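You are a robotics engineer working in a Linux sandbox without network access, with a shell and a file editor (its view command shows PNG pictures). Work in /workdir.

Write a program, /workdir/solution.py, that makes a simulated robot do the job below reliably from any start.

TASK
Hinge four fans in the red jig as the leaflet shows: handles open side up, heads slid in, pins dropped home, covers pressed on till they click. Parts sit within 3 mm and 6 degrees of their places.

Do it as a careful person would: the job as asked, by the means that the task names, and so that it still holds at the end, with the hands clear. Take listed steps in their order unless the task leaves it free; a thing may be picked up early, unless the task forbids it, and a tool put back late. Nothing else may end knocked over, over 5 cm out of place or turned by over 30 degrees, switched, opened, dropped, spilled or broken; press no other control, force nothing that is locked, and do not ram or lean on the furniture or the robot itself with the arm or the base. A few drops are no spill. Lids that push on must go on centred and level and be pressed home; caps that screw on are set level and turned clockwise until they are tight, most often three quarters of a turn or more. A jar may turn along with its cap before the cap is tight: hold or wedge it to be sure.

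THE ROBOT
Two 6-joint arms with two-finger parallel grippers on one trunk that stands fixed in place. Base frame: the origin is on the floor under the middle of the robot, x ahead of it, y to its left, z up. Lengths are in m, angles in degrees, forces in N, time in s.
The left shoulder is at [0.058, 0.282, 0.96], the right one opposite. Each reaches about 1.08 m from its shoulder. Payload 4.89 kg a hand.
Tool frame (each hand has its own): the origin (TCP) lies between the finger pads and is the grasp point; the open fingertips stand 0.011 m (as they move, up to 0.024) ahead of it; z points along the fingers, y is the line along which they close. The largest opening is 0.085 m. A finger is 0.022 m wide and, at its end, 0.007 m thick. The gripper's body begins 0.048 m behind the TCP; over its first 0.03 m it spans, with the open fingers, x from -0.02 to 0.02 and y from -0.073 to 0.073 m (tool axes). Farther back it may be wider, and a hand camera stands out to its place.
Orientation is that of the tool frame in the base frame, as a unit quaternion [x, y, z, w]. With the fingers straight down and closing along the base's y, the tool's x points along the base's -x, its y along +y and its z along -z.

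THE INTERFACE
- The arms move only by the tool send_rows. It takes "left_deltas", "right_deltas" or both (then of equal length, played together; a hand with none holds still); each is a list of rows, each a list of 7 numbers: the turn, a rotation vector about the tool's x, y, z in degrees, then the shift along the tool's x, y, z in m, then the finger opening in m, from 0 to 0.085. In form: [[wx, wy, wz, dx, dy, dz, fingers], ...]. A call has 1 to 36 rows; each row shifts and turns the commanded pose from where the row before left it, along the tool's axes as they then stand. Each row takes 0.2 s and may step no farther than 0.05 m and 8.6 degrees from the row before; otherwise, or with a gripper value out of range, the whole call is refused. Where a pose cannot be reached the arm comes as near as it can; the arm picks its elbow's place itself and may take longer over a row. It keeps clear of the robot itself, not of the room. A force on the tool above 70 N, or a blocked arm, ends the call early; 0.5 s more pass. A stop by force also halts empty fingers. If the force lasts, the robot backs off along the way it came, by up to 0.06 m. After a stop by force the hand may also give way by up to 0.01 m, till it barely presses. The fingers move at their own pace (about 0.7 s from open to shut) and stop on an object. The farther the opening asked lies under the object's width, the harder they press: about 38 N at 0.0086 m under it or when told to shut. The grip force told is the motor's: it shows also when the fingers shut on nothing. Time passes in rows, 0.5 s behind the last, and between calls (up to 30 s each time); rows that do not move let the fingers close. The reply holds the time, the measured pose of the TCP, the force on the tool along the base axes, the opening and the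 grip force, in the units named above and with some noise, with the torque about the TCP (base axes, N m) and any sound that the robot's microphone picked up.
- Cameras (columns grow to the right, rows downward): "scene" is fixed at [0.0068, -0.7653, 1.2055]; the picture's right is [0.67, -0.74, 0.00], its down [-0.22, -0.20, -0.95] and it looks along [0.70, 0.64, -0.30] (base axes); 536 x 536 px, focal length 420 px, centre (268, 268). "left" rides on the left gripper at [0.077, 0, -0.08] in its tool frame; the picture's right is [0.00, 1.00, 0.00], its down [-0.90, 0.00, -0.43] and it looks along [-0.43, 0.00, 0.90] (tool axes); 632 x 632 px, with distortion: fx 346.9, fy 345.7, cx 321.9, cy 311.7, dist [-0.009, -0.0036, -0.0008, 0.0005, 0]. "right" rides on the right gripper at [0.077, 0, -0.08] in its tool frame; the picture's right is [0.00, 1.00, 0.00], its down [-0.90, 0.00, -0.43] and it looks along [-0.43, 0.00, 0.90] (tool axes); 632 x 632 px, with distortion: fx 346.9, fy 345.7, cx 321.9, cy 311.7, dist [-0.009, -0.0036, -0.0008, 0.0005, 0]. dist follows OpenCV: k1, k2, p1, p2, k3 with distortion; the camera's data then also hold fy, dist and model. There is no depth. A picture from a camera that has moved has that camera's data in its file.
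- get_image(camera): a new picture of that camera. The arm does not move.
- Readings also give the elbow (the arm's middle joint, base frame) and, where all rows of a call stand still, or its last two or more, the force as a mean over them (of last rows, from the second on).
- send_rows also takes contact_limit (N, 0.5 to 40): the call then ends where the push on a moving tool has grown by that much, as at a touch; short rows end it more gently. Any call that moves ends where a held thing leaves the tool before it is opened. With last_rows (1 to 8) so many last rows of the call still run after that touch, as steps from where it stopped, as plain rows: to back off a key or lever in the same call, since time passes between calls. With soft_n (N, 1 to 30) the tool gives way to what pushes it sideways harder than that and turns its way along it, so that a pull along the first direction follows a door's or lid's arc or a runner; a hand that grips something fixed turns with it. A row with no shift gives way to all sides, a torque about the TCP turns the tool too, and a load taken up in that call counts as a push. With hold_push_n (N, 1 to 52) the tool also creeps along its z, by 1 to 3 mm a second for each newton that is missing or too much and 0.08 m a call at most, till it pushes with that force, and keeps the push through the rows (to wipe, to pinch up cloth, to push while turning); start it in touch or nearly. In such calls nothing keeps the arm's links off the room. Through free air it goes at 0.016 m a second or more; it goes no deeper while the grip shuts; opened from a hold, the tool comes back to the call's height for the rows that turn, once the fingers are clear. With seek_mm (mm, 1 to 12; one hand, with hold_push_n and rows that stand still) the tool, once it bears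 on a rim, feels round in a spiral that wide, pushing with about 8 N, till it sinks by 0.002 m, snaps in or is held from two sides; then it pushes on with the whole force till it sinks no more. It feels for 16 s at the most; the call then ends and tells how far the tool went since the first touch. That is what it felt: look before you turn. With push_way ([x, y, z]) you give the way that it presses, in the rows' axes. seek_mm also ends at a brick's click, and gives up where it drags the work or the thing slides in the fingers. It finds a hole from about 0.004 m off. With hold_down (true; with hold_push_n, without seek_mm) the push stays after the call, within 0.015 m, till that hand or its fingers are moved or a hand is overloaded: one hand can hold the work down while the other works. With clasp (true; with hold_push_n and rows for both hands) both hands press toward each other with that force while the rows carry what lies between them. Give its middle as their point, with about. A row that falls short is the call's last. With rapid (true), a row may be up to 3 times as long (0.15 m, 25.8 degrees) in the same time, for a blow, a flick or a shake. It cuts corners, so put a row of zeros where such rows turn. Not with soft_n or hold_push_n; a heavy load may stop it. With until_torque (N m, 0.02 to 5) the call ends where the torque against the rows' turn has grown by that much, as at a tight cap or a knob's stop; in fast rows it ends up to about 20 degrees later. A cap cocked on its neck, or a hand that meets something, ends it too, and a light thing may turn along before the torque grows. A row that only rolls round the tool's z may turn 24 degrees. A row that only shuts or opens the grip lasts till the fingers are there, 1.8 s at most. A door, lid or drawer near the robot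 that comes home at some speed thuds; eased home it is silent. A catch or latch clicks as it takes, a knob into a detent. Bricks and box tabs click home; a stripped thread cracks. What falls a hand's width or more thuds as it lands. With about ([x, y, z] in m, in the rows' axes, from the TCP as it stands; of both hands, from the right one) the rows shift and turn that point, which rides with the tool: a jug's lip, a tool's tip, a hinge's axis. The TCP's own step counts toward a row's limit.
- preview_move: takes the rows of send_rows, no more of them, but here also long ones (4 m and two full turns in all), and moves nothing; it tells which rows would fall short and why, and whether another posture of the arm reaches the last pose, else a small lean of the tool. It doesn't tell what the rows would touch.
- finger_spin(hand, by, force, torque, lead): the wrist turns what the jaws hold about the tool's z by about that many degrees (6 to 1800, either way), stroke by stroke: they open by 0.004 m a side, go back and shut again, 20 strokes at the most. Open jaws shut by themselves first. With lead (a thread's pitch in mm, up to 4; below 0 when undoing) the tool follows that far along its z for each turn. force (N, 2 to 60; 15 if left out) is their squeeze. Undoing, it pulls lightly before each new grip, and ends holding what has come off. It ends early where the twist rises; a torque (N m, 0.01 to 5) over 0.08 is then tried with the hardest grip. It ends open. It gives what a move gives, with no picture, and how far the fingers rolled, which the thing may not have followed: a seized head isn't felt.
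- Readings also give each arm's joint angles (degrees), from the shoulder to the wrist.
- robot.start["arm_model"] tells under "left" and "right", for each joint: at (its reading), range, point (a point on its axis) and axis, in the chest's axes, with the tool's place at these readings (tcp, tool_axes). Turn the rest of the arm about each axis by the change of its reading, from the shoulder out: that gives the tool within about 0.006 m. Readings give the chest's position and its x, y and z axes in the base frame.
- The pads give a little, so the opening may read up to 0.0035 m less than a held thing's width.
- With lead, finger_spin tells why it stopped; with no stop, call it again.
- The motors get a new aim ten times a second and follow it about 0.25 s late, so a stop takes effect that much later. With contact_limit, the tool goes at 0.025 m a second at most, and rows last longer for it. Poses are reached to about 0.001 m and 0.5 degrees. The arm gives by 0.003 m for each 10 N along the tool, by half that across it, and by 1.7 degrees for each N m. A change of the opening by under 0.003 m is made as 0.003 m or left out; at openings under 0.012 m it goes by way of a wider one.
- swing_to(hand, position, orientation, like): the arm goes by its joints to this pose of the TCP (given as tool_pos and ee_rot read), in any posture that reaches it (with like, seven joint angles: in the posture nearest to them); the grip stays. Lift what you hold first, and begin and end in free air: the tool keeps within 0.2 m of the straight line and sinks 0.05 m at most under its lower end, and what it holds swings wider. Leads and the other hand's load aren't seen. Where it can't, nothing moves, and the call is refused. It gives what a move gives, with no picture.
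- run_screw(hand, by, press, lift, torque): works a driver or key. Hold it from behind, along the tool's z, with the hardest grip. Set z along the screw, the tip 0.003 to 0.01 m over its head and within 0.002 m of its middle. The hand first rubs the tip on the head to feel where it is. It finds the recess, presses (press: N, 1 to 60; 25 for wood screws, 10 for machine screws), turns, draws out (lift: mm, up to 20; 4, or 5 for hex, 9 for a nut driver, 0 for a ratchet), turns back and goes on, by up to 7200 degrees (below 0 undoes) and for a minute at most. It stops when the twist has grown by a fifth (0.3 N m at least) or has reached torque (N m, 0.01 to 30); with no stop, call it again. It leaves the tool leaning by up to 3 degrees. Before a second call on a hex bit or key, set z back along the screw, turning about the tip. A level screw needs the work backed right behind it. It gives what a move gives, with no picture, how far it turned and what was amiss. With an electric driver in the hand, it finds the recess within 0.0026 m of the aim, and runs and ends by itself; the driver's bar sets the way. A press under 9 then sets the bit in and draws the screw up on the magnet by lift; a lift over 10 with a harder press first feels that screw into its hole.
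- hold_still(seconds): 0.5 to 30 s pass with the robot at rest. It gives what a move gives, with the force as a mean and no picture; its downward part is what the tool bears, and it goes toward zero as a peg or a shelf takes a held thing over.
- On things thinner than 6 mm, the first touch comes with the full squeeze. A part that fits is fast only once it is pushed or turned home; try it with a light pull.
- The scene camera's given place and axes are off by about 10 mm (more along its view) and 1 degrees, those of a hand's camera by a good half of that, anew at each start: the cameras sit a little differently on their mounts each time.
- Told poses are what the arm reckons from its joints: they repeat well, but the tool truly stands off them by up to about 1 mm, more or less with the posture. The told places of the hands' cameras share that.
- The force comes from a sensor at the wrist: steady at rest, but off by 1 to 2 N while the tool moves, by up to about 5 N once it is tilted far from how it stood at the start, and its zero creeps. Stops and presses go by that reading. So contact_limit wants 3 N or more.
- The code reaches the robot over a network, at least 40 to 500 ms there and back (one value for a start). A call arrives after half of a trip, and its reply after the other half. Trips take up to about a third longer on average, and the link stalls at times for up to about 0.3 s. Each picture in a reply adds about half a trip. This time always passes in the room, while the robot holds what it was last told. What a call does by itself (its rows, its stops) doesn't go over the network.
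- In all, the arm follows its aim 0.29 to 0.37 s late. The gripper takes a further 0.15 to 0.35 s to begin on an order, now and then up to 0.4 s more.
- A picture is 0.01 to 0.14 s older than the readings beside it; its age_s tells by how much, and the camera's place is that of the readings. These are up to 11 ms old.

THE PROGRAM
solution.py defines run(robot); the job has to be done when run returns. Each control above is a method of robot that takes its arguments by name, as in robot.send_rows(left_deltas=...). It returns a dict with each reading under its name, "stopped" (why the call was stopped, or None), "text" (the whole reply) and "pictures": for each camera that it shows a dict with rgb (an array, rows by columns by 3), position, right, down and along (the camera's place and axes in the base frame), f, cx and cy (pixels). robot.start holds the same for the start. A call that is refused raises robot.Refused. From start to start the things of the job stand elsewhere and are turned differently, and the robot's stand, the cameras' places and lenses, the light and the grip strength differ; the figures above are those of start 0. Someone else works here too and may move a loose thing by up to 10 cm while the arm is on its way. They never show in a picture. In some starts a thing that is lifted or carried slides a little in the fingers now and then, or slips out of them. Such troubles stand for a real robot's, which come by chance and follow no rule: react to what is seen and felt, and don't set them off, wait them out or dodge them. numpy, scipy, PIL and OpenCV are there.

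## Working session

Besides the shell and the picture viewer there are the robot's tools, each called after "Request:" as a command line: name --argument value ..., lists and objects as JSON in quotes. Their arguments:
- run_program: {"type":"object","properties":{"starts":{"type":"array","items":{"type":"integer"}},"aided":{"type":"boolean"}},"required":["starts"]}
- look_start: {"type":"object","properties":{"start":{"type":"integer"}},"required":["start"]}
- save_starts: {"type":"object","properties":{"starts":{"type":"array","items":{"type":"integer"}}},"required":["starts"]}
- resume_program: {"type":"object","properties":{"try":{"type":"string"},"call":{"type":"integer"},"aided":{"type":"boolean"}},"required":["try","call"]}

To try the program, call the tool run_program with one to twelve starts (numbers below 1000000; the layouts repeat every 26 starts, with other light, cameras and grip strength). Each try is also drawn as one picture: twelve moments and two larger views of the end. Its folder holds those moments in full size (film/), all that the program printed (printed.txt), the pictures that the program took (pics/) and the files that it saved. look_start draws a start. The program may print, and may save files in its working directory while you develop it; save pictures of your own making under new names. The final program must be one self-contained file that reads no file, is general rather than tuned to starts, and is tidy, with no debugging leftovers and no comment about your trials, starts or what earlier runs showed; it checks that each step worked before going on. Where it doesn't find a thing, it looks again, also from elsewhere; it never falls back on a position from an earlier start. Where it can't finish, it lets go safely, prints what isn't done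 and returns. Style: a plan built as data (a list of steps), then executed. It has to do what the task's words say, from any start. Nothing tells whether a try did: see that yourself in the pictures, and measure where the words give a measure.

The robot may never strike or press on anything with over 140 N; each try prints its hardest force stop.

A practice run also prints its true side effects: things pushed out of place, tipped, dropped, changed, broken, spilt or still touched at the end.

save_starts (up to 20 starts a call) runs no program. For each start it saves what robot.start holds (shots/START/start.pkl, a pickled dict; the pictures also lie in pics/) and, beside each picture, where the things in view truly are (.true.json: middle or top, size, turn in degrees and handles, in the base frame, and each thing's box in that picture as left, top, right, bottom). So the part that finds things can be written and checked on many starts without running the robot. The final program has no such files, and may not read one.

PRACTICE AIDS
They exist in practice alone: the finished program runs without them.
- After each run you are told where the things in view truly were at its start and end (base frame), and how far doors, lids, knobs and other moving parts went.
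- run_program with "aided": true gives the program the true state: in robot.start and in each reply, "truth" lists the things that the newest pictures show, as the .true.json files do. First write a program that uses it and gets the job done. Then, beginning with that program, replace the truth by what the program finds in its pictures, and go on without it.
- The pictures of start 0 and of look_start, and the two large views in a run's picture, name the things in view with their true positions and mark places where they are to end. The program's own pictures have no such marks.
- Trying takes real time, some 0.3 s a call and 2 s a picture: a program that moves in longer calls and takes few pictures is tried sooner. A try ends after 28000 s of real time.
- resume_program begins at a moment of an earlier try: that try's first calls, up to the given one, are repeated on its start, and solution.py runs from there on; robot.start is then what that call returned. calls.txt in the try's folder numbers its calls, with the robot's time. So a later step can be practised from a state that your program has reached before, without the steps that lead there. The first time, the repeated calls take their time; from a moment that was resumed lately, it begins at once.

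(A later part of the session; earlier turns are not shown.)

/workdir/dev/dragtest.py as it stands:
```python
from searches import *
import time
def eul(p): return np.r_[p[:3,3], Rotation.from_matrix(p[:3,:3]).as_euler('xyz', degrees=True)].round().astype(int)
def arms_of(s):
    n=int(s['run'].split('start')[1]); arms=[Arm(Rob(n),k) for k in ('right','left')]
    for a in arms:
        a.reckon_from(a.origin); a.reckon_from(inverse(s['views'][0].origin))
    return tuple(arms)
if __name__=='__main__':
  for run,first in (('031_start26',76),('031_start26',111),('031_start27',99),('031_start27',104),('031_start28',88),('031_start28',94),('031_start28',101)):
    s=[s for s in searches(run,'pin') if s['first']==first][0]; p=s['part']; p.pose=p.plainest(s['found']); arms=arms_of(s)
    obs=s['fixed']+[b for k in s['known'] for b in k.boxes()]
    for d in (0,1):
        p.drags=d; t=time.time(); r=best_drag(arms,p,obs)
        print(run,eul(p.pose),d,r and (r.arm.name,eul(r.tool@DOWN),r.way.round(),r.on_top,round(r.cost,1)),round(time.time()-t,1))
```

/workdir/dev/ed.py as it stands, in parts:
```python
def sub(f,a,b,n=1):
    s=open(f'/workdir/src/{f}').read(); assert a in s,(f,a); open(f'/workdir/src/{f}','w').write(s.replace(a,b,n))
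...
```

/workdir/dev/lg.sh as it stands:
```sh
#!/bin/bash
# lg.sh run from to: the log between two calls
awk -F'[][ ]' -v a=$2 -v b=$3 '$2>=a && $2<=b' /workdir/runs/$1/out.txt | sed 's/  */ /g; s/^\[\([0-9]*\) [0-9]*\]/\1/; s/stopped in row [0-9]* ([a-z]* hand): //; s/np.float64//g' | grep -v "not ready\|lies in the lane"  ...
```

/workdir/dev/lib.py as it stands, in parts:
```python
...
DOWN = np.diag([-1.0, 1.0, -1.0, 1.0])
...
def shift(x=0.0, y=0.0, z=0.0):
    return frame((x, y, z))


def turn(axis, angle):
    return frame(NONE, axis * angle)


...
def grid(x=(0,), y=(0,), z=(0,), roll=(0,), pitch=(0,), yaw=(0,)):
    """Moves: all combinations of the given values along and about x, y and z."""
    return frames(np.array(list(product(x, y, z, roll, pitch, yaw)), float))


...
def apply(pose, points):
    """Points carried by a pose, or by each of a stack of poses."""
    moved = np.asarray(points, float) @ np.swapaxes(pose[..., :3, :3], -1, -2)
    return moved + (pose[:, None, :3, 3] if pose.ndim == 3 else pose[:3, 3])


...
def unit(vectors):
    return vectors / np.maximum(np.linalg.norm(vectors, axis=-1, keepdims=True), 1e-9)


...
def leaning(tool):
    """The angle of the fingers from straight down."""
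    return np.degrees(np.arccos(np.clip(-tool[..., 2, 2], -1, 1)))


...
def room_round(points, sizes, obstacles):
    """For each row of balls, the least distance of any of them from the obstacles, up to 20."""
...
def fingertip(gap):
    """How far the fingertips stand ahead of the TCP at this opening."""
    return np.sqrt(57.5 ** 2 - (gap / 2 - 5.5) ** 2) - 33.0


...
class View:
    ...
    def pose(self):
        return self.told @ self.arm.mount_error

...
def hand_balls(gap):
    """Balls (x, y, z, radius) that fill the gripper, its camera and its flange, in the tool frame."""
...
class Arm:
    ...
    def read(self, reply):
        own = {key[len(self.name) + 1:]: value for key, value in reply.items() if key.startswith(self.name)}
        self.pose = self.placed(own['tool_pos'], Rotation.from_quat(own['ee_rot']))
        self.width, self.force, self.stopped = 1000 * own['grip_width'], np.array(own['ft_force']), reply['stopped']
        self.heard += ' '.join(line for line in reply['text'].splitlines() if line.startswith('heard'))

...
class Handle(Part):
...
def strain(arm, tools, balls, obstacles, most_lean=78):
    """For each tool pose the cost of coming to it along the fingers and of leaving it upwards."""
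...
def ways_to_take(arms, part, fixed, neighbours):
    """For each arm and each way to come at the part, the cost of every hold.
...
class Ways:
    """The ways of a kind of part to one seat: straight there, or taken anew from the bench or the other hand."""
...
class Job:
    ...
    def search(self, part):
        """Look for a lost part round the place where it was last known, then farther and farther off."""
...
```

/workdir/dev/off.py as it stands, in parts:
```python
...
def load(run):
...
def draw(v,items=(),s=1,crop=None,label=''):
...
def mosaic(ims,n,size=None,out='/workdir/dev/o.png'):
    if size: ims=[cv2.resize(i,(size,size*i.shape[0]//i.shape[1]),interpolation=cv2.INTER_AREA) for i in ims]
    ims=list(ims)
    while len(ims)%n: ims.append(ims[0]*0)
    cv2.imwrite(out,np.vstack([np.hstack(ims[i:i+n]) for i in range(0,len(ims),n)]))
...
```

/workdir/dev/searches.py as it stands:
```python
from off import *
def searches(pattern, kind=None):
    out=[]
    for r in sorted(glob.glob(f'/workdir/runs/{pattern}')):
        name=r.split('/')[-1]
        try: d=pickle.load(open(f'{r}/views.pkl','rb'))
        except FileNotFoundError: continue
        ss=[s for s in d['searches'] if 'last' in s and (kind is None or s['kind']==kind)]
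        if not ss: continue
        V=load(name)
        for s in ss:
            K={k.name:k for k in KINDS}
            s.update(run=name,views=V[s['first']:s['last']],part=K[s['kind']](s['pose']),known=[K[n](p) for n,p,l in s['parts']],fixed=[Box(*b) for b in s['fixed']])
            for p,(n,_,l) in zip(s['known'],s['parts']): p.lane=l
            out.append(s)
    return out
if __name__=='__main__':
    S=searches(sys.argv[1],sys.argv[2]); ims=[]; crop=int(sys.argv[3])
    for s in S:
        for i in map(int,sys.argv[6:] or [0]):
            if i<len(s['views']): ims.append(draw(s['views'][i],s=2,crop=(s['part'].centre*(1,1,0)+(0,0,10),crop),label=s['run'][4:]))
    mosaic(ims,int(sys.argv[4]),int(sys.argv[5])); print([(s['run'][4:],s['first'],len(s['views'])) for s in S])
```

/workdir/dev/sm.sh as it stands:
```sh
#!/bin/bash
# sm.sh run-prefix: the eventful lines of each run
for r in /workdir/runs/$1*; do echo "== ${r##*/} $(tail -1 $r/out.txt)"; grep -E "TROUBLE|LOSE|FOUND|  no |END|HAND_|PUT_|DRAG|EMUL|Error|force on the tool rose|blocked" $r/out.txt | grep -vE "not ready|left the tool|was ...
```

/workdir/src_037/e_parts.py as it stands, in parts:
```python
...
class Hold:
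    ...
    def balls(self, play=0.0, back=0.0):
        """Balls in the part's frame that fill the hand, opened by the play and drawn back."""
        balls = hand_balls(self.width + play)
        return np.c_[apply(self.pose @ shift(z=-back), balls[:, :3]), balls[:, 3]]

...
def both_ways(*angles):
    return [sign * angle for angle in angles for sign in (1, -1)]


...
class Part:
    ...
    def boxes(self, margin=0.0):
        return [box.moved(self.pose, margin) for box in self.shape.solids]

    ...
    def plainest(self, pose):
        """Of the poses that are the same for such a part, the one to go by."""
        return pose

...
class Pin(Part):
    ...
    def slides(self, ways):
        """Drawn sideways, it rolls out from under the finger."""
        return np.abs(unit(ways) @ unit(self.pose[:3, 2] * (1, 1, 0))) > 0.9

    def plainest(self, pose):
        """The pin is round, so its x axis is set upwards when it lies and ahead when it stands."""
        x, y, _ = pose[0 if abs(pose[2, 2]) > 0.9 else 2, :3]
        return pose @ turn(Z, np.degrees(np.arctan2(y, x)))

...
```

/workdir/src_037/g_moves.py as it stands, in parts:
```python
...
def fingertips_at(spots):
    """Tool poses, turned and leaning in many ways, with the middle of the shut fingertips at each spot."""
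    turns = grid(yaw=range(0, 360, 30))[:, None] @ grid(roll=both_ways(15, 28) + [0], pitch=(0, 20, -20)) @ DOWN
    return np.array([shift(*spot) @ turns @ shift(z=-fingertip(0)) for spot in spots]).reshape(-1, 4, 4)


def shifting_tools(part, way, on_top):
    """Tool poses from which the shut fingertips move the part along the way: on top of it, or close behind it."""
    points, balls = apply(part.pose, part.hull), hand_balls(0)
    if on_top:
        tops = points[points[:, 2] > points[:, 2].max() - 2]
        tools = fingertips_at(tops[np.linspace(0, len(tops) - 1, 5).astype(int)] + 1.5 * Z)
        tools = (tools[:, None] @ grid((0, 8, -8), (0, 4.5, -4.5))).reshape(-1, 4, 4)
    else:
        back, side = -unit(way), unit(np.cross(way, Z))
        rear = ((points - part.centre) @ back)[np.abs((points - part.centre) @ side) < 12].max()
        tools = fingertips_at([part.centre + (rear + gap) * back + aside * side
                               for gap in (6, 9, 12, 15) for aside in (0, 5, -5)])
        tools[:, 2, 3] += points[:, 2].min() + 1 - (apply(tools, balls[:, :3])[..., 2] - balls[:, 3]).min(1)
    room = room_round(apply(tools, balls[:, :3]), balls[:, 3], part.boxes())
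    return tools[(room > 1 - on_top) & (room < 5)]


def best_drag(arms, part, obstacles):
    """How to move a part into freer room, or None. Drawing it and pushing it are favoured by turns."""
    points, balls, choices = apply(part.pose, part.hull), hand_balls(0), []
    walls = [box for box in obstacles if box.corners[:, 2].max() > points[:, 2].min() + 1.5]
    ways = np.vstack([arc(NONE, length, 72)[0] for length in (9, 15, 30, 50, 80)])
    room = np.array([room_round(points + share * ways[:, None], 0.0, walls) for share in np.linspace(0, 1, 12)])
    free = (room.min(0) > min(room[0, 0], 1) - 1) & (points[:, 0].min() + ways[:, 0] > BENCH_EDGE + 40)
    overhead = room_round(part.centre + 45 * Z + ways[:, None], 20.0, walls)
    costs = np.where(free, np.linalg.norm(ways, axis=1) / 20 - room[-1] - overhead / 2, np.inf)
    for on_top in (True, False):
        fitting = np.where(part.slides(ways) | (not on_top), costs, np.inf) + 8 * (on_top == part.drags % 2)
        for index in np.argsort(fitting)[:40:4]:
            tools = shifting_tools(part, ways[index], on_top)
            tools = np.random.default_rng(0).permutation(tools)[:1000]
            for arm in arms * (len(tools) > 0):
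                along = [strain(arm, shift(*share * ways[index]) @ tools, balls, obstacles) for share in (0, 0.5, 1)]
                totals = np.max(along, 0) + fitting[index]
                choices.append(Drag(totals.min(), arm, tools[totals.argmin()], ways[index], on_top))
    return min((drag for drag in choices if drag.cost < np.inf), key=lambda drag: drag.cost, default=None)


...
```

View /workdir/dev/o.png

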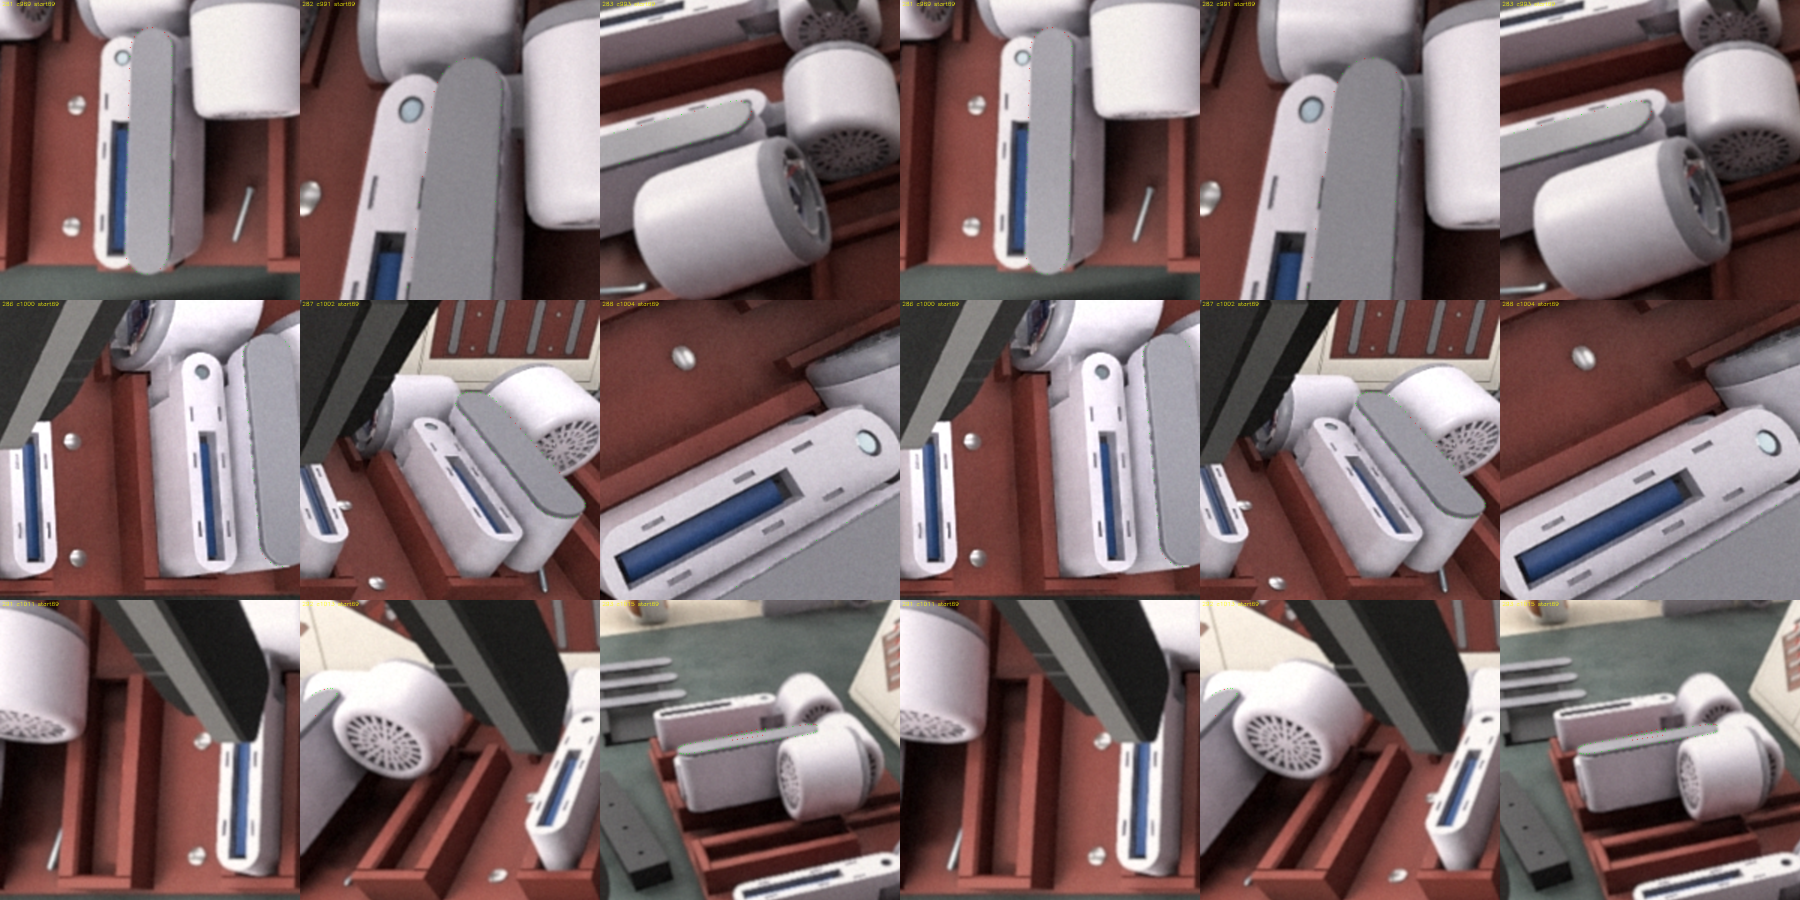

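```bash
cd /workdir; W=170 N=40 dev/sm.sh 038_start70; W=170 N=40 dev/sm.sh 038_start71
```

```text
== 038_start70 [645 1707] RESULT 26 of 32
109 DROP handle
123 no handle v39-43 [200. 474. 15.] 
133 FOUND handle v44-48 [200. 500. 15.] [208.6 486.8 11. 89.3 -0. 156.4]
133 DRAG plan ('left', ([247.5, 450.5, 40.4, 29.1, 19.2, -55. ]), ([-19., -46., 0.]), True, (-24.6)) 1.7
138 LOSE handle None [189.5 440.6 11. 89.3 -0. 156.4] had to be moved into the open (0.97, 147)
138 TROUBLE the handle had to be moved into the open
148 no handle v49-53 [197. 459. 15.] 
158 FOUND handle v54-58 [200. 500. 15.] [208.7 486.7 10.8 89.4 0. 156.4]
158 DRAG plan ('left', ([247.6, 450.3, 40.2, 29.1, 19.2, -55. ]), ([-23., -44., 0.]), True, (-16.7)) 1.7
163 LOSE handle None [185.6 442.4 10.8 89.4 0. 156.4] had to be moved into the open (0.97, 147)
163 TROUBLE the handle had to be moved into the open
173 no handle v59-63 [193. 460. 15.] 
183 no handle v64-68 [200. 500. 15.] 
183 FOUND handle v64-68 [200. 500. 15.] [208.7 486.8 10.8 89.3 -0. 156.4]
183 DRAG plan ('left', ([247.5, 450.4, 40.2, 29.1, 19.2, -55. ]), ([-23., -44., 0.]), True, (-24.6)) 1.8
188 LOSE handle None [185.6 442.4 10.8 89.3 -0. 156.4] had to be moved into the open (0.97, 147)
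188 TROUBLE the handle had to be moved into the open
198 no handle v69-73 [193. 460. 15.] 
208 FOUND handle v74-78 [200. 500. 15.] [208.8 486.8 10.9 89.4 0. 156.4]
208 DRAG plan ('left', ([247.6, 450.4, 40.3, 29.1, 19.2, -55. ]), ([-23., -44., 0.]), True, (-16.6)) 2.0
213 LOSE handle None [185.7 442.4 10.9 89.4 0. 156.4] had to be moved into the open (0.97, 147)
213 TROUBLE the handle had to be moved into the open
224 no handle v79-83 [194. 460. 15.] 
224 FOUND handle v79-83 [194. 460. 15.] [208.6 486.8 11. 89.3 0.1 156.4]
224 DRAG plan ('left', ([247.5, 450.4, 40.5, 29.1, 19.2, -55. ]), ([-19., -46., 0.]), True, (-24.6)) 2.1
229 LOSE handle None [189.5 440.6 11. 89.3 0.1 156.4] had to be moved into the open (0.97, 147)
229 TROUBLE the handle had to be moved into the open
239 no handle v84-88 [197. 459. 15.] 
249 FOUND handle v89-93 [200. 500. 15.] [208.7 486.7 10.9 89.1 -0.1 156.4]
249 DRAG plan ('left', ([247.6, 450.4, 40.2, 29.1, 19.2, -55. ]), ([-23., -44., 0.]), True, (-16.6)) 1.9
254 LOSE handle None [185.6 442.4 10.9 89.1 -0.1 156.4] had to be moved into the open (0.97, 147)
254 TROUBLE the handle had to be moved into the open
265 no handle v94-98 [193. 460. 15.] 
275 FOUND handle v99-103 [200. 500. 15.] [208.7 486.8 10.7 89.1 0. 156.4]
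275 TROUBLE no loose handle is within reach
299 DROP head
313 FOUND head v110-114 [ 120. -159. 15.] [ 118.5 -205.7 31.4 -83. -0.4 -1.7]
333 FOUND head v116-120 [ 119. -205. 15.] [ 115.6 -205.1 31.6 -82.4 -0.4 -0.1]
341 END ('spot', (17.5)) [101. 287. 28. 0. -24.4 0. ]
369 DROP head
== 038_start71 [486 1344] RESULT 28 of 32
97 DROP handle
113 FOUND handle v35-39 [ -1. 193. 15.] [ 19.7 228.1 3.3 -0.5 -3.4 -78.8]
135 END ('spot', (7.2)) [ 47. 233. 0. 0. 0. 180.]
193 DROP head
207 FOUND head v61-65 [ 123. -109. 15.] [ 110.7 -117.4 45.3 -53.3 -11.2 14.4]
228 DROP head
242 FOUND head v71-75 [ 13. -346. 15.] [ 12.9 -351.2 32. -0.6 0.4 6.4]
289 DROP pin
304 no pin v86-90 [46. 45. 15.] 
304 FOUND pin v86-90 [46. 45. 15.] [51.6 23.3 38. -0. -0.1 0. ]
304 DRAG plan ('right', ([ 41. , 15.3, 61.7, 15. , 0. , -90. ]), ([-78., -17., 0.]), True, (-18.4)) 3.3
309 LOSE pin None [-26.5 6. 38. -0. -0.1 0. ] had to be moved into the open (0.78, 224)
309 TROUBLE the pin had to be moved into the open
319 no pin v91-95 [-26. 6. 15.] 
329 FOUND pin v96-100 [12. 0. 15.] [ 53.5 26.3 32.1 0. -38.6 -114.6]
338 LOSE pin None [ 53.5 26.3 32.1 0. -38.6 -114.6] did not come between the fingers (0.79, 210)
348 LOSE head 45.0 [89.8 40.2 34.4 -0.4 -0.3 1.3] does not lie in its seat (0.8, 254)
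348 FOUND head v102-106 [49. 17. 15.] [89.8 40.3 34.3 -0.3 -0.4 1.3]
348 FOUND pin v102-106 [49. 17. 15.] [ 54.9 20.8 34.5 0. -42.1 51.1]
364 DRAG plan ('right', ([46.2, 19.1, 61.9, 0. , 0. , 60. ]), ([-37., -34., 0.]), True, (-3.8)) 4.2
368 LOSE pin None [ 18.1 -13. 34.5 0. -42.1 51.1] had to be moved into the open (0.92, 63)
368 TROUBLE the pin had to be moved into the open
378 FOUND pin v111-115 [25. -5. 15.] [ 61.4 16.3 9.5 0. -86.8 176.7]
378 DRAG plan None 4.5
397 DRAG plan None 4.2
417 DRAG plan None 4.7
417 TROUBLE no loose pin is within reach
417 DRAG plan None 4.5
417 TROUBLE no loose pin is within reach
```

```bash
cd /workdir; W=200 N=30 dev/lg.sh 038_start70 100 165; sed -n 134,139p runs/038_start70/calls.txt | cut -c1-400; cd dev; cat > t.py <<'E'
from off import *
V=load('038_start70')
P=shift(208.6,486.8,11)@turn(Z,156.4)@turn(X,89.3)
mosaic([draw(V[n],[(Handle.shape,P)],1) for n in (44,45,49,50,54,55)],3,480)
E
python3 t.py
```

```text
101 see handle v36 [ 0. 44.9 14.8 -0. 0.2 0.2] d [-0.15 -0.28 -0.16 -0.02 0.17 0.18] sc 0.99 131
101 STEP mount handle 135.0
101 grip handle left cost 9.8 at [199.6 471.6 -0.1 0. 0.1 152. ] start 7.6 28.150000000000002 hold 57 0.0 lean 35
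103 see handle v37 [200.1 471.4 0.2 -0. 0. 152.1] d [-0.58 -0.15 0.24 -0.04 -0.08 0.06] sc 0.97 147
108 load handle v38 d [ 1.32 -0.4 1.72 -0.06 -0.21 0.13] sc [0.6, 0.76] w 20.7
109 EMULATED DROP handle
110 left STOP the held thing left the tool at [197.31 459.51 107.76] F [-1.3 0.7 0.9] w 12.4
110 TROUBLE the left arm was held up: the held thing left the tool
111 LOSE handle None [204.8 483.1 71.2 -33.1 -0.2 152.3] was let go (0.97, 147)
113 STEP mount handle 135.0
113 SEARCH handle [204.8 483.1 71.2 -33.1 -0.2 152.3] from v 39
123 no handle v39-43 [200. 474. 15.] 
123 no handle v39-43 [200. 474. 15.] 
133 FOUND handle v44-48 [200. 500. 15.] [208.6 486.8 11. 89.3 -0. 156.4]
133 DRAG plan ('left', array([247.5, 450.5, 40.4, 29.1, 19.2, -55. ]), array([-19., -46., 0.]), True, (-24.6)) 1.7
136 left STOP touch at [247.98 450.19 37.38] F [-0.6 0.3 2.2] w 0.0
138 LOSE handle None [189.5 440.6 11. 89.3 -0. 156.4] had to be moved into the open (0.97, 147)
138 TROUBLE the handle had to be moved into the open
138 STEP mount handle 135.0
138 SEARCH handle [189.5 440.6 11. 89.3 -0. 156.4] from v 49
148 no handle v49-53 [197. 459. 15.] 
148 no handle v49-53 [197. 459. 15.] 
158 FOUND handle v54-58 [200. 500. 15.] [208.7 486.7 10.8 89.4 0. 156.4]
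158 DRAG plan ('left', array([247.6, 450.3, 40.2, 29.1, 19.2, -55. ]), array([-23., -44., 0.]), True, (-16.7)) 1.7
163 LOSE handle None [185.6 442.4 10.8 89.4 0. 156.4] had to be moved into the open (0.97, 147)
163 TROUBLE the handle had to be moved into the open
163 STEP mount handle 135.0
163 SEARCH handle [185.6 442.4 10.8 89.4 0. 156.4] from v 59
134 337.6 s send_rows
135 338.8 s send_rows
136 341.6 s send_rows
137 346.8 s send_rows
138 348.8 s send_rows
139 353.5 s send_rows
```

View /workdir/dev/o.png

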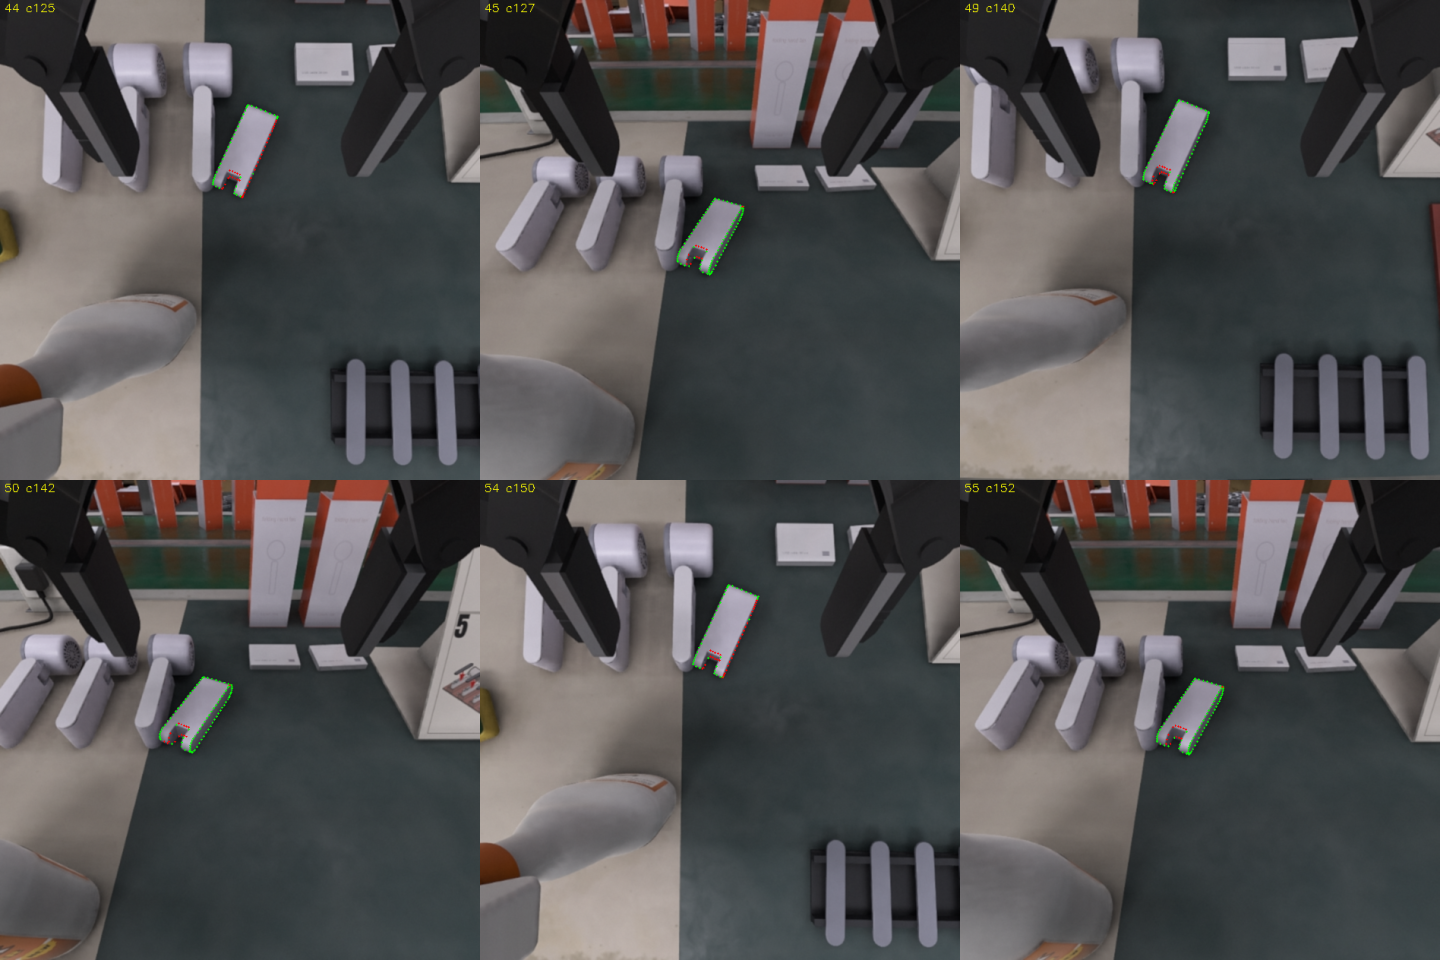

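```bash
cd /workdir; cat > dev/dr.py <<'E'
import re,glob,numpy as np,sys
for f in sorted(glob.glob(f'runs/{sys.argv[1]}*/out.txt')):
    L=open(f).read().replace('np.float64','').splitlines()
    for i,l in enumerate(L):
        m=re.search(r'DRAG plan \((.*)\) [\d.]+$',l)
        if not m: continue
        lose=next((x for x in L[i:i+8] if 'LOSE' in x),None)
        if not lose: continue
        k=lose.split('LOSE')[1].split()[0]
        pos=lambda x:np.array(re.findall(r'\[([^\]]*)\]',x)[-1].split(),float)
        before=next((pos(x) for x in L[i::-1] if f'FOUND {k}' in x),None); after=next((pos(x) for x in L[i:] if f'FOUND {k}' in x),None)
        print(f.split('/')[1],k,re.sub(r'\s+|array','',m[1]),'|',None if before is None else before.round().astype(int),'moved',None if after is None or before is None else (after-before)[:3].round())
E
python3 dev/dr.py 03 | cut -c1-190
```

```text
030_start11 pin 'right',([78.5,-478.5,30.7,0.,0.,0.]),([-5.,-14.,0.]) | [  89 -485    3    0  -88   98] moved [ 0. -1.  0.]
031_start26 pin 'right',([31.5,1.6,35.4,0.,0.,60.]),([-14.,-6.,0.]) | [  56   12    9    0  -88 -157] moved [-13.  -5.   1.]
031_start26 pin 'right',([31.3,3.1,37.7,0.,0.,60.]),([-15.,-1.,0.]) | [  43    6   10    0  -87 -157] moved [-12.  -2.  -1.]
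031_start26 pin 'right',([69.5,-189.,44.2,15.,0.,-30.]),([-29.,-6.,0.]) | [  69 -173   18    0  -71  177] moved [-1.  2.  2.]
031_start26 pin 'right',([59.9,-189.5,42.6,0.,-20.,90.]),([-29.,-6.,0.]) | [  68 -171   20    0  -68 -176] moved [ 0. -0.  0.]
031_start26 pin 'right',([60.3,-189.9,43.,0.,20.,-90.]),([-29.,-6.,0.]) | [  68 -172   20    0  -67 -179] moved [ 0.  1. -1.]
031_start26 pin 'right',([65.1,-188.9,42.2,0.,20.,-90.]),([-28.,-11.,0.]) | [  68 -170   19    0  -68 -175] moved [ -7.  -1. -10.]
031_start27 pin 'right',([44.5,85.4,34.8,15.,0.,-90.]),([-9.,12.,0.]) | [ 53  68   9   0 -87 102] moved [-5.  8. -1.]
031_start28 pin 'right',([28.9,10.4,35.5,0.,0.,-90.]),([-24.,-18.,0.]) | [  50   22    9    0  -88 -165] moved [-24. -15.   0.]
032_start27 pin 'right',([85.6,-460.4,32.9,0.,0.,0.]),([-3.,-8.,0.]),True,(-29.4) | [  94 -465    4    0  -86   90] moved [-2. 31. -0.]
032_start27 pin 'right',([78.,-424.7,25.,0.,0.,0.]),([5.,-8.,0.]),False,(-24.3) | [  94 -465    3    0  -87   90] moved [-1. 31.  0.]
032_start27 pin 'right',([83.3,-434.3,32.6,0.,0.,-30.]),([-3.,-9.,0.]),True,(-29.4) | [  92 -434    3    0  -87  -83] moved [ 0. -0.  0.]
032_start28 pin 'right',([46.3,7.,38.5,0.,0.,-150.]),([-14.,-5.,0.]),True,(-23.1) | [  58    8    9    0  -87 -166] moved [-12.  -6.   0.]
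032_start28 pin 'right',([55.9,-202.1,31.7,0.,0.,0.]),([-50.,7.,0.]),True,(-11.7) | [  65 -200    4    0  -89  -30] moved [ 2. -1.  3.]
033_start33 head 'right',([118.7,-280.8,83.9,-15.,0.,60.]),([80.,3.,0.]),True,(-11.7) | [ 131 -293   32    0    0   -3] moved [-2. -0.  0.]
033_start33 head 'right',([110.6,-290.7,83.4,15.,0.,-60.]),([80.,-3.,0.]),True,(-2.5) | [ 130 -293   32    0   14  -10] moved [75. -5. -4.]
033_start34 head 'right',([-52.2,-503.5,81.9,0.,0.,0.]),([-8.,-3.,0.]),True,(-29.5) | [ -39 -535   28    0    0   12] moved [-12.  -2.   0.]
033_start34 head 'right',([-114.7,-540.5,25.4,0.,0.,0.]),([9.,0.,0.]),False,(-26.1) | [ -51 -538   29    0  -25    9] moved [ 7.  1. -0.]
038_start69 pin 'left',([54.6,139.1,79.8,0.,0.,0.]),([-67.,-43.,0.]),True,(-23.5) | [ 47 135  54   0   0   0] moved [0. 0. 0.]
038_start69 pin 'left',([54.6,139.1,79.8,0.,0.,0.]),([-67.,-43.,0.]),True,(-15.5) | [ 47 135  54   0   0   0] moved [0. 0. 0.]
038_start69 pin 'left',([54.6,139.1,79.8,0.,0.,0.]),([-67.,-43.,0.]),True,(-23.5) | [ 47 135  54   0   0   0] moved [0. 0. 0.]
038_start69 pin 'left',([54.6,139.1,79.8,0.,0.,0.]),([-67.,-43.,0.]),True,(-15.5) | [ 47 135  54   0   0   0] moved [0. 0. 0.]
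038_start69 pin 'left',([54.6,139.1,79.8,0.,0.,0.]),([-67.,-43.,0.]),True,(-23.5) | [ 47 135  54   0   0   0] moved [0. 0. 0.]
038_start69 pin 'left',([54.6,139.1,79.8,0.,0.,0.]),([-67.,-43.,0.]),True,(-15.5) | [ 47 135  54   0   0   0] moved [0. 0. 0.]
038_start70 handle 'left',([247.5,450.5,40.4,29.1,19.2,-55.]),([-19.,-46.,0.]),True,(-24.6) | [209 487  11  89   0 156] moved [ 0. -0. -0.]
038_start70 handle 'left',([247.6,450.3,40.2,29.1,19.2,-55.]),([-23.,-44.,0.]),True,(-16.7) | [209 487  11  89   0 156] moved [0. 0. 0.]
038_start70 handle 'left',([247.5,450.4,40.2,29.1,19.2,-55.]),([-23.,-44.,0.]),True,(-24.6) | [209 487  11  89   0 156] moved [0. 0. 0.]
038_start70 handle 'left',([247.6,450.4,40.3,29.1,19.2,-55.]),([-23.,-44.,0.]),True,(-16.6) | [209 487  11  89   0 156] moved [-0.  0.  0.]
038_start70 handle 'left',([247.5,450.4,40.5,29.1,19.2,-55.]),([-19.,-46.,0.]),True,(-24.6) | [209 487  11  89   0 156] moved [ 0. -0. -0.]
038_start70 handle 'left',([247.6,450.4,40.2,29.1,19.2,-55.]),([-23.,-44.,0.]),True,(-16.6) | [209 487  11  89   0 156] moved [ 0.  0. -0.]
038_start71 pin 'right',([41.,15.3,61.7,15.,0.,-90.]),([-78.,-17.,0.]),True,(-18.4) | [52 23 38  0  0  0] moved [ 2.  3. -6.]
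038_start71 pin 'right',([46.2,19.1,61.9,0.,0.,60.]),([-37.,-34.,0.]),True,(-3.8) | [ 55  21  34   0 -42  51] moved [  6.  -4. -25.]
```

```bash
cd /workdir/dev; python3 - <<'E'
from ed import *
sub('g_moves.py',"""    room = room_round(apply(tools, balls[:, :3]), balls[:, 3], part.boxes())
    return tools[(room > 1 - on_top) & (room < 5)]
""","""    hands = apply(tools, balls[:, :3])
    room = room_round(hands, balls[:, 3], part.boxes())
    fitting = (room > 1 - on_top) & (room < 5)
    # On top, they have to bear on the part even if they slip a little.
    for slip in both_ways(5) * on_top:
        sunk = hands + slip * unit(way) - np.multiply.outer(room + 1.5, Z)[:, None]
        fitting &= room_round(sunk, balls[:, 3], part.boxes()) < -0.7
    return tools[fitting]
""")
sub('g_moves.py',"tools = np.random.default_rng(0).permutation(tools)[:1000]","tools = np.random.default_rng(part.drags).permutation(tools)[:1000 // (1 + part.drags // 2)]")
sub('e_parts.py','''        """Drawn sideways, it rolls out from under the finger."""
        return np.abs(unit(ways) @ unit(self.pose[:3, 2] * (1, 1, 0))) > 0.9''','''        """Drawn any way but lengthwise, it rolls or topples out from under the finger."""
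        return np.abs(unit(ways) @ self.pose[:3, 2]) > 0.9''')
E
cd ..; ./build.sh; cd dev; cat > t.py <<'E'
from dragtest import *
for run,first,kind in (('038_start70',44,'handle'),('038_start71',86,'pin'),('031_start26',76,'pin'),('031_start28',88,'pin'),('031_start27',99,'pin')):
    s=[s for s in searches(run,kind) if s['first']==first and s['found'] is not None][0]; p=s['part']; p.pose=p.plainest(s['found']); arms=arms_of(s)
    obs=s['fixed']+[b for k in s['known'] for b in k.boxes()]
    for d in (0,1,2,3):
        p.drags=d; t=time.time(); r=best_drag(arms,p,obs)
        print(run,eul(p.pose),d,r and (r.arm.name,eul(r.tool@DOWN),'tip',apply(r.tool,(0,0,fingertip(0))).round(),r.way.round(),r.on_top,round(r.cost,1)),round(time.time()-t,1))
for s in searches('033_start33','head'):
  if s['found'] is not None and abs(s['found'][1,3]+293)<3:
    p=s['part']; p.pose=p.plainest(s['found']); arms=arms_of(s)
    obs=s['fixed']+[b for k in s['known'] for b in k.boxes()]; r=best_drag(arms,p,obs)
    print(eul(p.pose),r and (r.arm.name,eul(r.tool@DOWN),'tip',apply(r.tool,(0,0,fingertip(0))).round(),r.way.round(),r.on_top,round(r.cost,1)))
E
python3 t.py 2>&1 | sed 's/array//g; s/np.float64//g; s/  */ /g'
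```

```text
2136 solution.py
038_start70 [209 487 11 89 0 156] 0 None 3.8
038_start70 [209 487 11 89 0 156] 1 None 3.8
038_start70 [209 487 11 89 0 156] 2 None 3.4
038_start70 [209 487 11 89 0 156] 3 None 3.4
038_start71 [52 23 38 0 0 0] 0 None 6.3
038_start71 [52 23 38 0 0 0] 1 None 6.0
038_start71 [52 23 38 0 0 0] 2 None 5.3
038_start71 [52 23 38 0 0 0] 3 None 5.3
031_start26 [ 56 12 9 0 -88 -157] 0 ('right', ([ 42, 5, 35, 15, 0, -90]), 'tip', ([48., 5., 12.]), ([-14., -6., 0.]), True, (-21.1)) 6.7
031_start26 [ 56 12 9 0 -88 -157] 1 ('right', ([ 42, 5, 35, 15, 0, -90]), 'tip', ([48., 5., 12.]), ([-14., -6., 0.]), True, (-13.1)) 7.4
031_start26 [ 56 12 9 0 -88 -157] 2 ('right', ([ 42, 5, 35, -15, 0, 90]), 'tip', ([48., 5., 12.]), ([-14., -6., 0.]), True, (-21.1)) 5.7
031_start26 [ 56 12 9 0 -88 -157] 3 ('right', ([ 42, 5, 35, 15, 0, -90]), 'tip', ([48., 5., 12.]), ([-14., -6., 0.]), True, (-13.1)) 5.4
031_start28 [ 44 15 9 0 -88 -91] 0 ('right', ([ 48, -1, 31, -15, 0, 90]), 'tip', ([54., -1., 8.]), ([-15., 1., 0.]), False, (1.2)) 5.8
031_start28 [ 44 15 9 0 -88 -91] 1 ('right', ([ 48, -1, 31, 15, 0, -90]), 'tip', ([54., -1., 8.]), ([-15., 1., 0.]), False, (-6.8)) 5.8
031_start28 [ 44 15 9 0 -88 -91] 2 ('right', ([ 44, 2, 33, -29, -19, 65]), 'tip', ([57., 4., 13.]), ([-15., 1., 0.]), False, (2.0)) 5.0
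031_start28 [ 44 15 9 0 -88 -91] 3 ('right', ([ 48, -1, 31, 15, 0, -90]), 'tip', ([54., -1., 8.]), ([-15., 1., 0.]), False, (-6.8)) 4.7
031_start27 [ 53 68 9 0 -87 102] 0 ('right', ([ 47, 83, 36, -15, 0, 60]), 'tip', ([53., 80., 13.]), ([-5., 8., 0.]), True, (-5.9)) 6.3
031_start27 [ 53 68 9 0 -87 102] 1 ('right', ([ 47, 92, 33, -29, 19, 85]), 'tip', ([59., 84., 13.]), ([-9., -0., 0.]), False, (1.5)) 6.3
031_start27 [ 53 68 9 0 -87 102] 2 ('right', ([ 47, 83, 36, 15, 0, -120]), 'tip', ([53., 80., 13.]), ([-5., 8., 0.]), True, (-5.7)) 5.7
031_start27 [ 53 68 9 0 -87 102] 3 ('right', ([ 47, 92, 33, -29, 19, 85]), 'tip', ([59., 84., 13.]), ([-9., -0., 0.]), False, (1.5)) 5.8
[ 131 -293 32 0 0 -2] ('right', ([ 125, -299, 86, -15, 0, 60]), 'tip', ([ 131., -302., 63.]), ([80., -3., 0.]), True, (-11.5))
[ 131 -293 32 0 0 -3] ('right', ([ 126, -285, 86, -15, 0, 60]), 'tip', ([ 132., -288., 63.]), ([80., 3., 0.]), True, (-11.6))
[ 130 -293 32 0 15 -10] ('right', ([ 126, -284, 86, -15, 0, 60]), 'tip', ([ 132., -288., 62.]), ([ 74., -31., 0.]), True, (-10.5))
[ 130 -293 32 0 14 -10] ('right', ([ 122, -293, 86, 15, 0, -60]), 'tip', ([ 128., -290., 62.]), ([80., -3., 0.]), True, (-10.5))
```

```bash
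cd /workdir/dev; cat > t2.py <<'E'
from dragtest import *
import lib
s=[s for s in searches('038_start70','handle') if s['first']==44 and s['found'] is not None][0]; p=s['part']; p.pose=p.plainest(s['found']); arms=arms_of(s)
obs=s['fixed']+[b for k in s['known'] for b in k.boxes()]; arm=arms[1]; print(arm.base,p.centre)
pts=apply(p.pose,p.hull); tops=pts[pts[:,2]>pts[:,2].max()-2]; print(len(tops),tops[np.linspace(0,len(tops)-1,5).astype(int)].round())
turns = (grid(yaw=range(0, 360, 30))[:, None] @ grid(roll=both_ways(15, 28,42) + [0], pitch=(0, 20, -20,35,-35,48,-48)) @ DOWN).reshape(-1,4,4)
for q in tops:
    tools=shift(*q+8*Z)@turns@shift(z=-fingertip(0)); c=strain(arm,tools,hand_balls(0),obs); ok=c<np.inf
    print(q.round(),ok.sum(),c.min().round(1),leaning(tools[ok]).min().round() if ok.any() else '')
w=Ways(arms,Handle,shift(0,135,15),obs)
for a,st,c in ways_to_take(arms,p,s['fixed'],[b for k in s['known'] for b in k.boxes()]):
    if c.min()<np.inf: print(a.name,st.play,st.dislike,c.min())
E
python3 t2.py
```

```text
[-649.32  639.87  199.38] [216.47 504.83  11.28]
32 [[249. 469.  22.]
 [253. 510.  22.]
 [230. 520.  22.]
 [207. 530.  22.]
 [184. 540.  22.]]
[249. 469.  22.] 36 1.5 38.0
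[254. 481.  22.] 27 1.9 42.0
[259. 493.  22.] 20 2.1 45.0
[265. 505.  22.] 12 2.7 50.0
[237. 474.  22.] 30 1.5 38.0
[243. 486.  22.] 23 1.9 42.0
[248. 498.  22.] 20 2.0 45.0
[253. 510.  22.] 12 3.3 50.0
[226. 479.  22.] 29 1.5 38.0
[231. 491.  22.] 25 1.8 42.0
[236. 503.  22.] 19 2.0 45.0
[242. 515.  22.] 2 10.3 64.0
[214. 484.  22.] 33 1.5 38.0
[220. 496.  22.] 24 1.7 45.0
[225. 508.  22.] 23 2.1 45.0
[230. 520.  22.] 0 inf 
[203. 489.  22.] 35 1.7 38.0
[208. 501.  22.] 25 1.7 45.0
[213. 513.  22.] 8 5.0 55.0
[219. 525.  22.] 0 inf 
[191. 494.  22.] 34 1.7 38.0
[197. 506.  22.] 27 1.9 42.0
[202. 518.  22.] 0 inf 
[207. 530.  22.] 0 inf 
[180. 499.  22.] 35 1.7 38.0
[185. 511.  22.] 24 3.6 45.0
[190. 523.  22.] 0 inf 
[196. 535.  22.] 0 inf 
[168. 504.  22.] 35 1.8 42.0
[174. 516.  22.] 0 inf 
[179. 528.  22.] 0 inf 
[184. 540.  22.] 0 inf 
```

```bash
cd /workdir/dev; python3 - <<'E'
from ed import *
sub('g_moves.py',"""    turns = grid(yaw=range(0, 360, 30))[:, None] @ grid(roll=both_ways(15, 28) + [0], pitch=(0, 20, -20)) @ DOWN
""","""    leans = np.vstack([grid(roll=both_ways(15, 28) + [0], pitch=(0, 20, -20)), grid(pitch=both_ways(38, 48))])
    turns = grid(yaw=range(0, 360, 30))[:, None] @ leans @ DOWN
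""")
sub('g_moves.py',"[:1000 // (1 + part.drags // 2)]","[:1200 // (1 + part.drags // 2)]")
sub('g_moves.py',"tops[np.linspace(0, len(tops) - 1, 5).astype(int)]","tops[np.linspace(0, len(tops) - 1, 7).astype(int)]")
E
cd ..; ./build.sh; cd dev; python3 t.py 2>&1 | sed 's/array//g; s/np.float64//g; s/  */ /g'
```

```text
2137 solution.py
038_start70 [209 487 11 89 0 156] 0 None 5.6
038_start70 [209 487 11 89 0 156] 1 None 5.5
038_start70 [209 487 11 89 0 156] 2 None 5.6
038_start70 [209 487 11 89 0 156] 3 None 6.0
038_start71 [52 23 38 0 0 0] 0 None 9.4
038_start71 [52 23 38 0 0 0] 1 None 9.6
038_start71 [52 23 38 0 0 0] 2 None 7.9
038_start71 [52 23 38 0 0 0] 3 None 8.4
031_start26 [ 56 12 9 0 -88 -157] 0 ('right', ([ 44, 0, 35, -15, 0, 90]), 'tip', ([50., 0., 12.]), ([-14., -6., 0.]), True, (-21.1)) 10.6
031_start26 [ 56 12 9 0 -88 -157] 1 ('right', ([ 44, 0, 35, 15, 0, -90]), 'tip', ([50., 0., 12.]), ([-14., -6., 0.]), True, (-13.1)) 10.7
031_start26 [ 56 12 9 0 -88 -157] 2 ('right', ([ 44, 0, 35, -15, 0, 90]), 'tip', ([50., 0., 12.]), ([-14., -6., 0.]), True, (-21.1)) 8.7
031_start26 [ 56 12 9 0 -88 -157] 3 ('right', ([ 42, 5, 35, 15, 0, -90]), 'tip', ([48., 5., 12.]), ([-14., -6., 0.]), True, (-13.1)) 9.2
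031_start28 [ 44 15 9 0 -88 -91] 0 ('right', ([ 48, -1, 31, -15, 0, 90]), 'tip', ([54., -1., 8.]), ([-15., 1., 0.]), False, (1.2)) 10.3
031_start28 [ 44 15 9 0 -88 -91] 1 ('right', ([ 48, -1, 31, 15, 0, -90]), 'tip', ([54., -1., 8.]), ([-15., 1., 0.]), False, (-6.8)) 10.2
031_start28 [ 44 15 9 0 -88 -91] 2 ('right', ([ 48, -1, 31, 15, 0, -90]), 'tip', ([54., -1., 8.]), ([-15., 1., 0.]), False, (1.2)) 8.5
031_start28 [ 44 15 9 0 -88 -91] 3 ('right', ([ 48, -1, 31, 15, 0, -90]), 'tip', ([54., -1., 8.]), ([-15., 1., 0.]), False, (-6.8)) 8.3
031_start27 [ 53 68 9 0 -87 102] 0 ('right', ([ 47, 83, 36, -15, 0, 60]), 'tip', ([53., 80., 13.]), ([-5., 8., 0.]), True, (-5.9)) 11.3
031_start27 [ 53 68 9 0 -87 102] 1 ('right', ([ 47, 92, 33, -29, 19, 85]), 'tip', ([59., 84., 13.]), ([-9., -0., 0.]), False, (1.5)) 11.2
031_start27 [ 53 68 9 0 -87 102] 2 ('right', ([ 47, 83, 36, -15, 0, 60]), 'tip', ([53., 80., 13.]), ([-5., 8., 0.]), True, (-5.9)) 9.5
031_start27 [ 53 68 9 0 -87 102] 3 ('right', ([ 47, 92, 33, -29, 19, 85]), 'tip', ([59., 84., 13.]), ([-9., -0., 0.]), False, (1.5)) 9.7
[ 131 -293 32 0 0 -2] ('right', ([ 125, -299, 86, -15, 0, 60]), 'tip', ([ 131., -302., 63.]), ([80., -3., 0.]), True, (-11.5))
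[ 131 -293 32 0 0 -3] ('right', ([ 125, -299, 86, -15, 0, 60]), 'tip', ([ 131., -302., 63.]), ([80., 3., 0.]), True, (-11.6))
[ 130 -293 32 0 15 -10] ('right', ([ 124, -298, 86, -15, 0, 60]), 'tip', ([ 129., -301., 62.]), ([ 74., -31., 0.]), True, (-10.5))
[ 130 -293 32 0 14 -10] ('right', ([ 124, -298, 86, -15, 0, 60]), 'tip', ([ 129., -301., 62.]), ([80., -3., 0.]), True, (-10.5))
```

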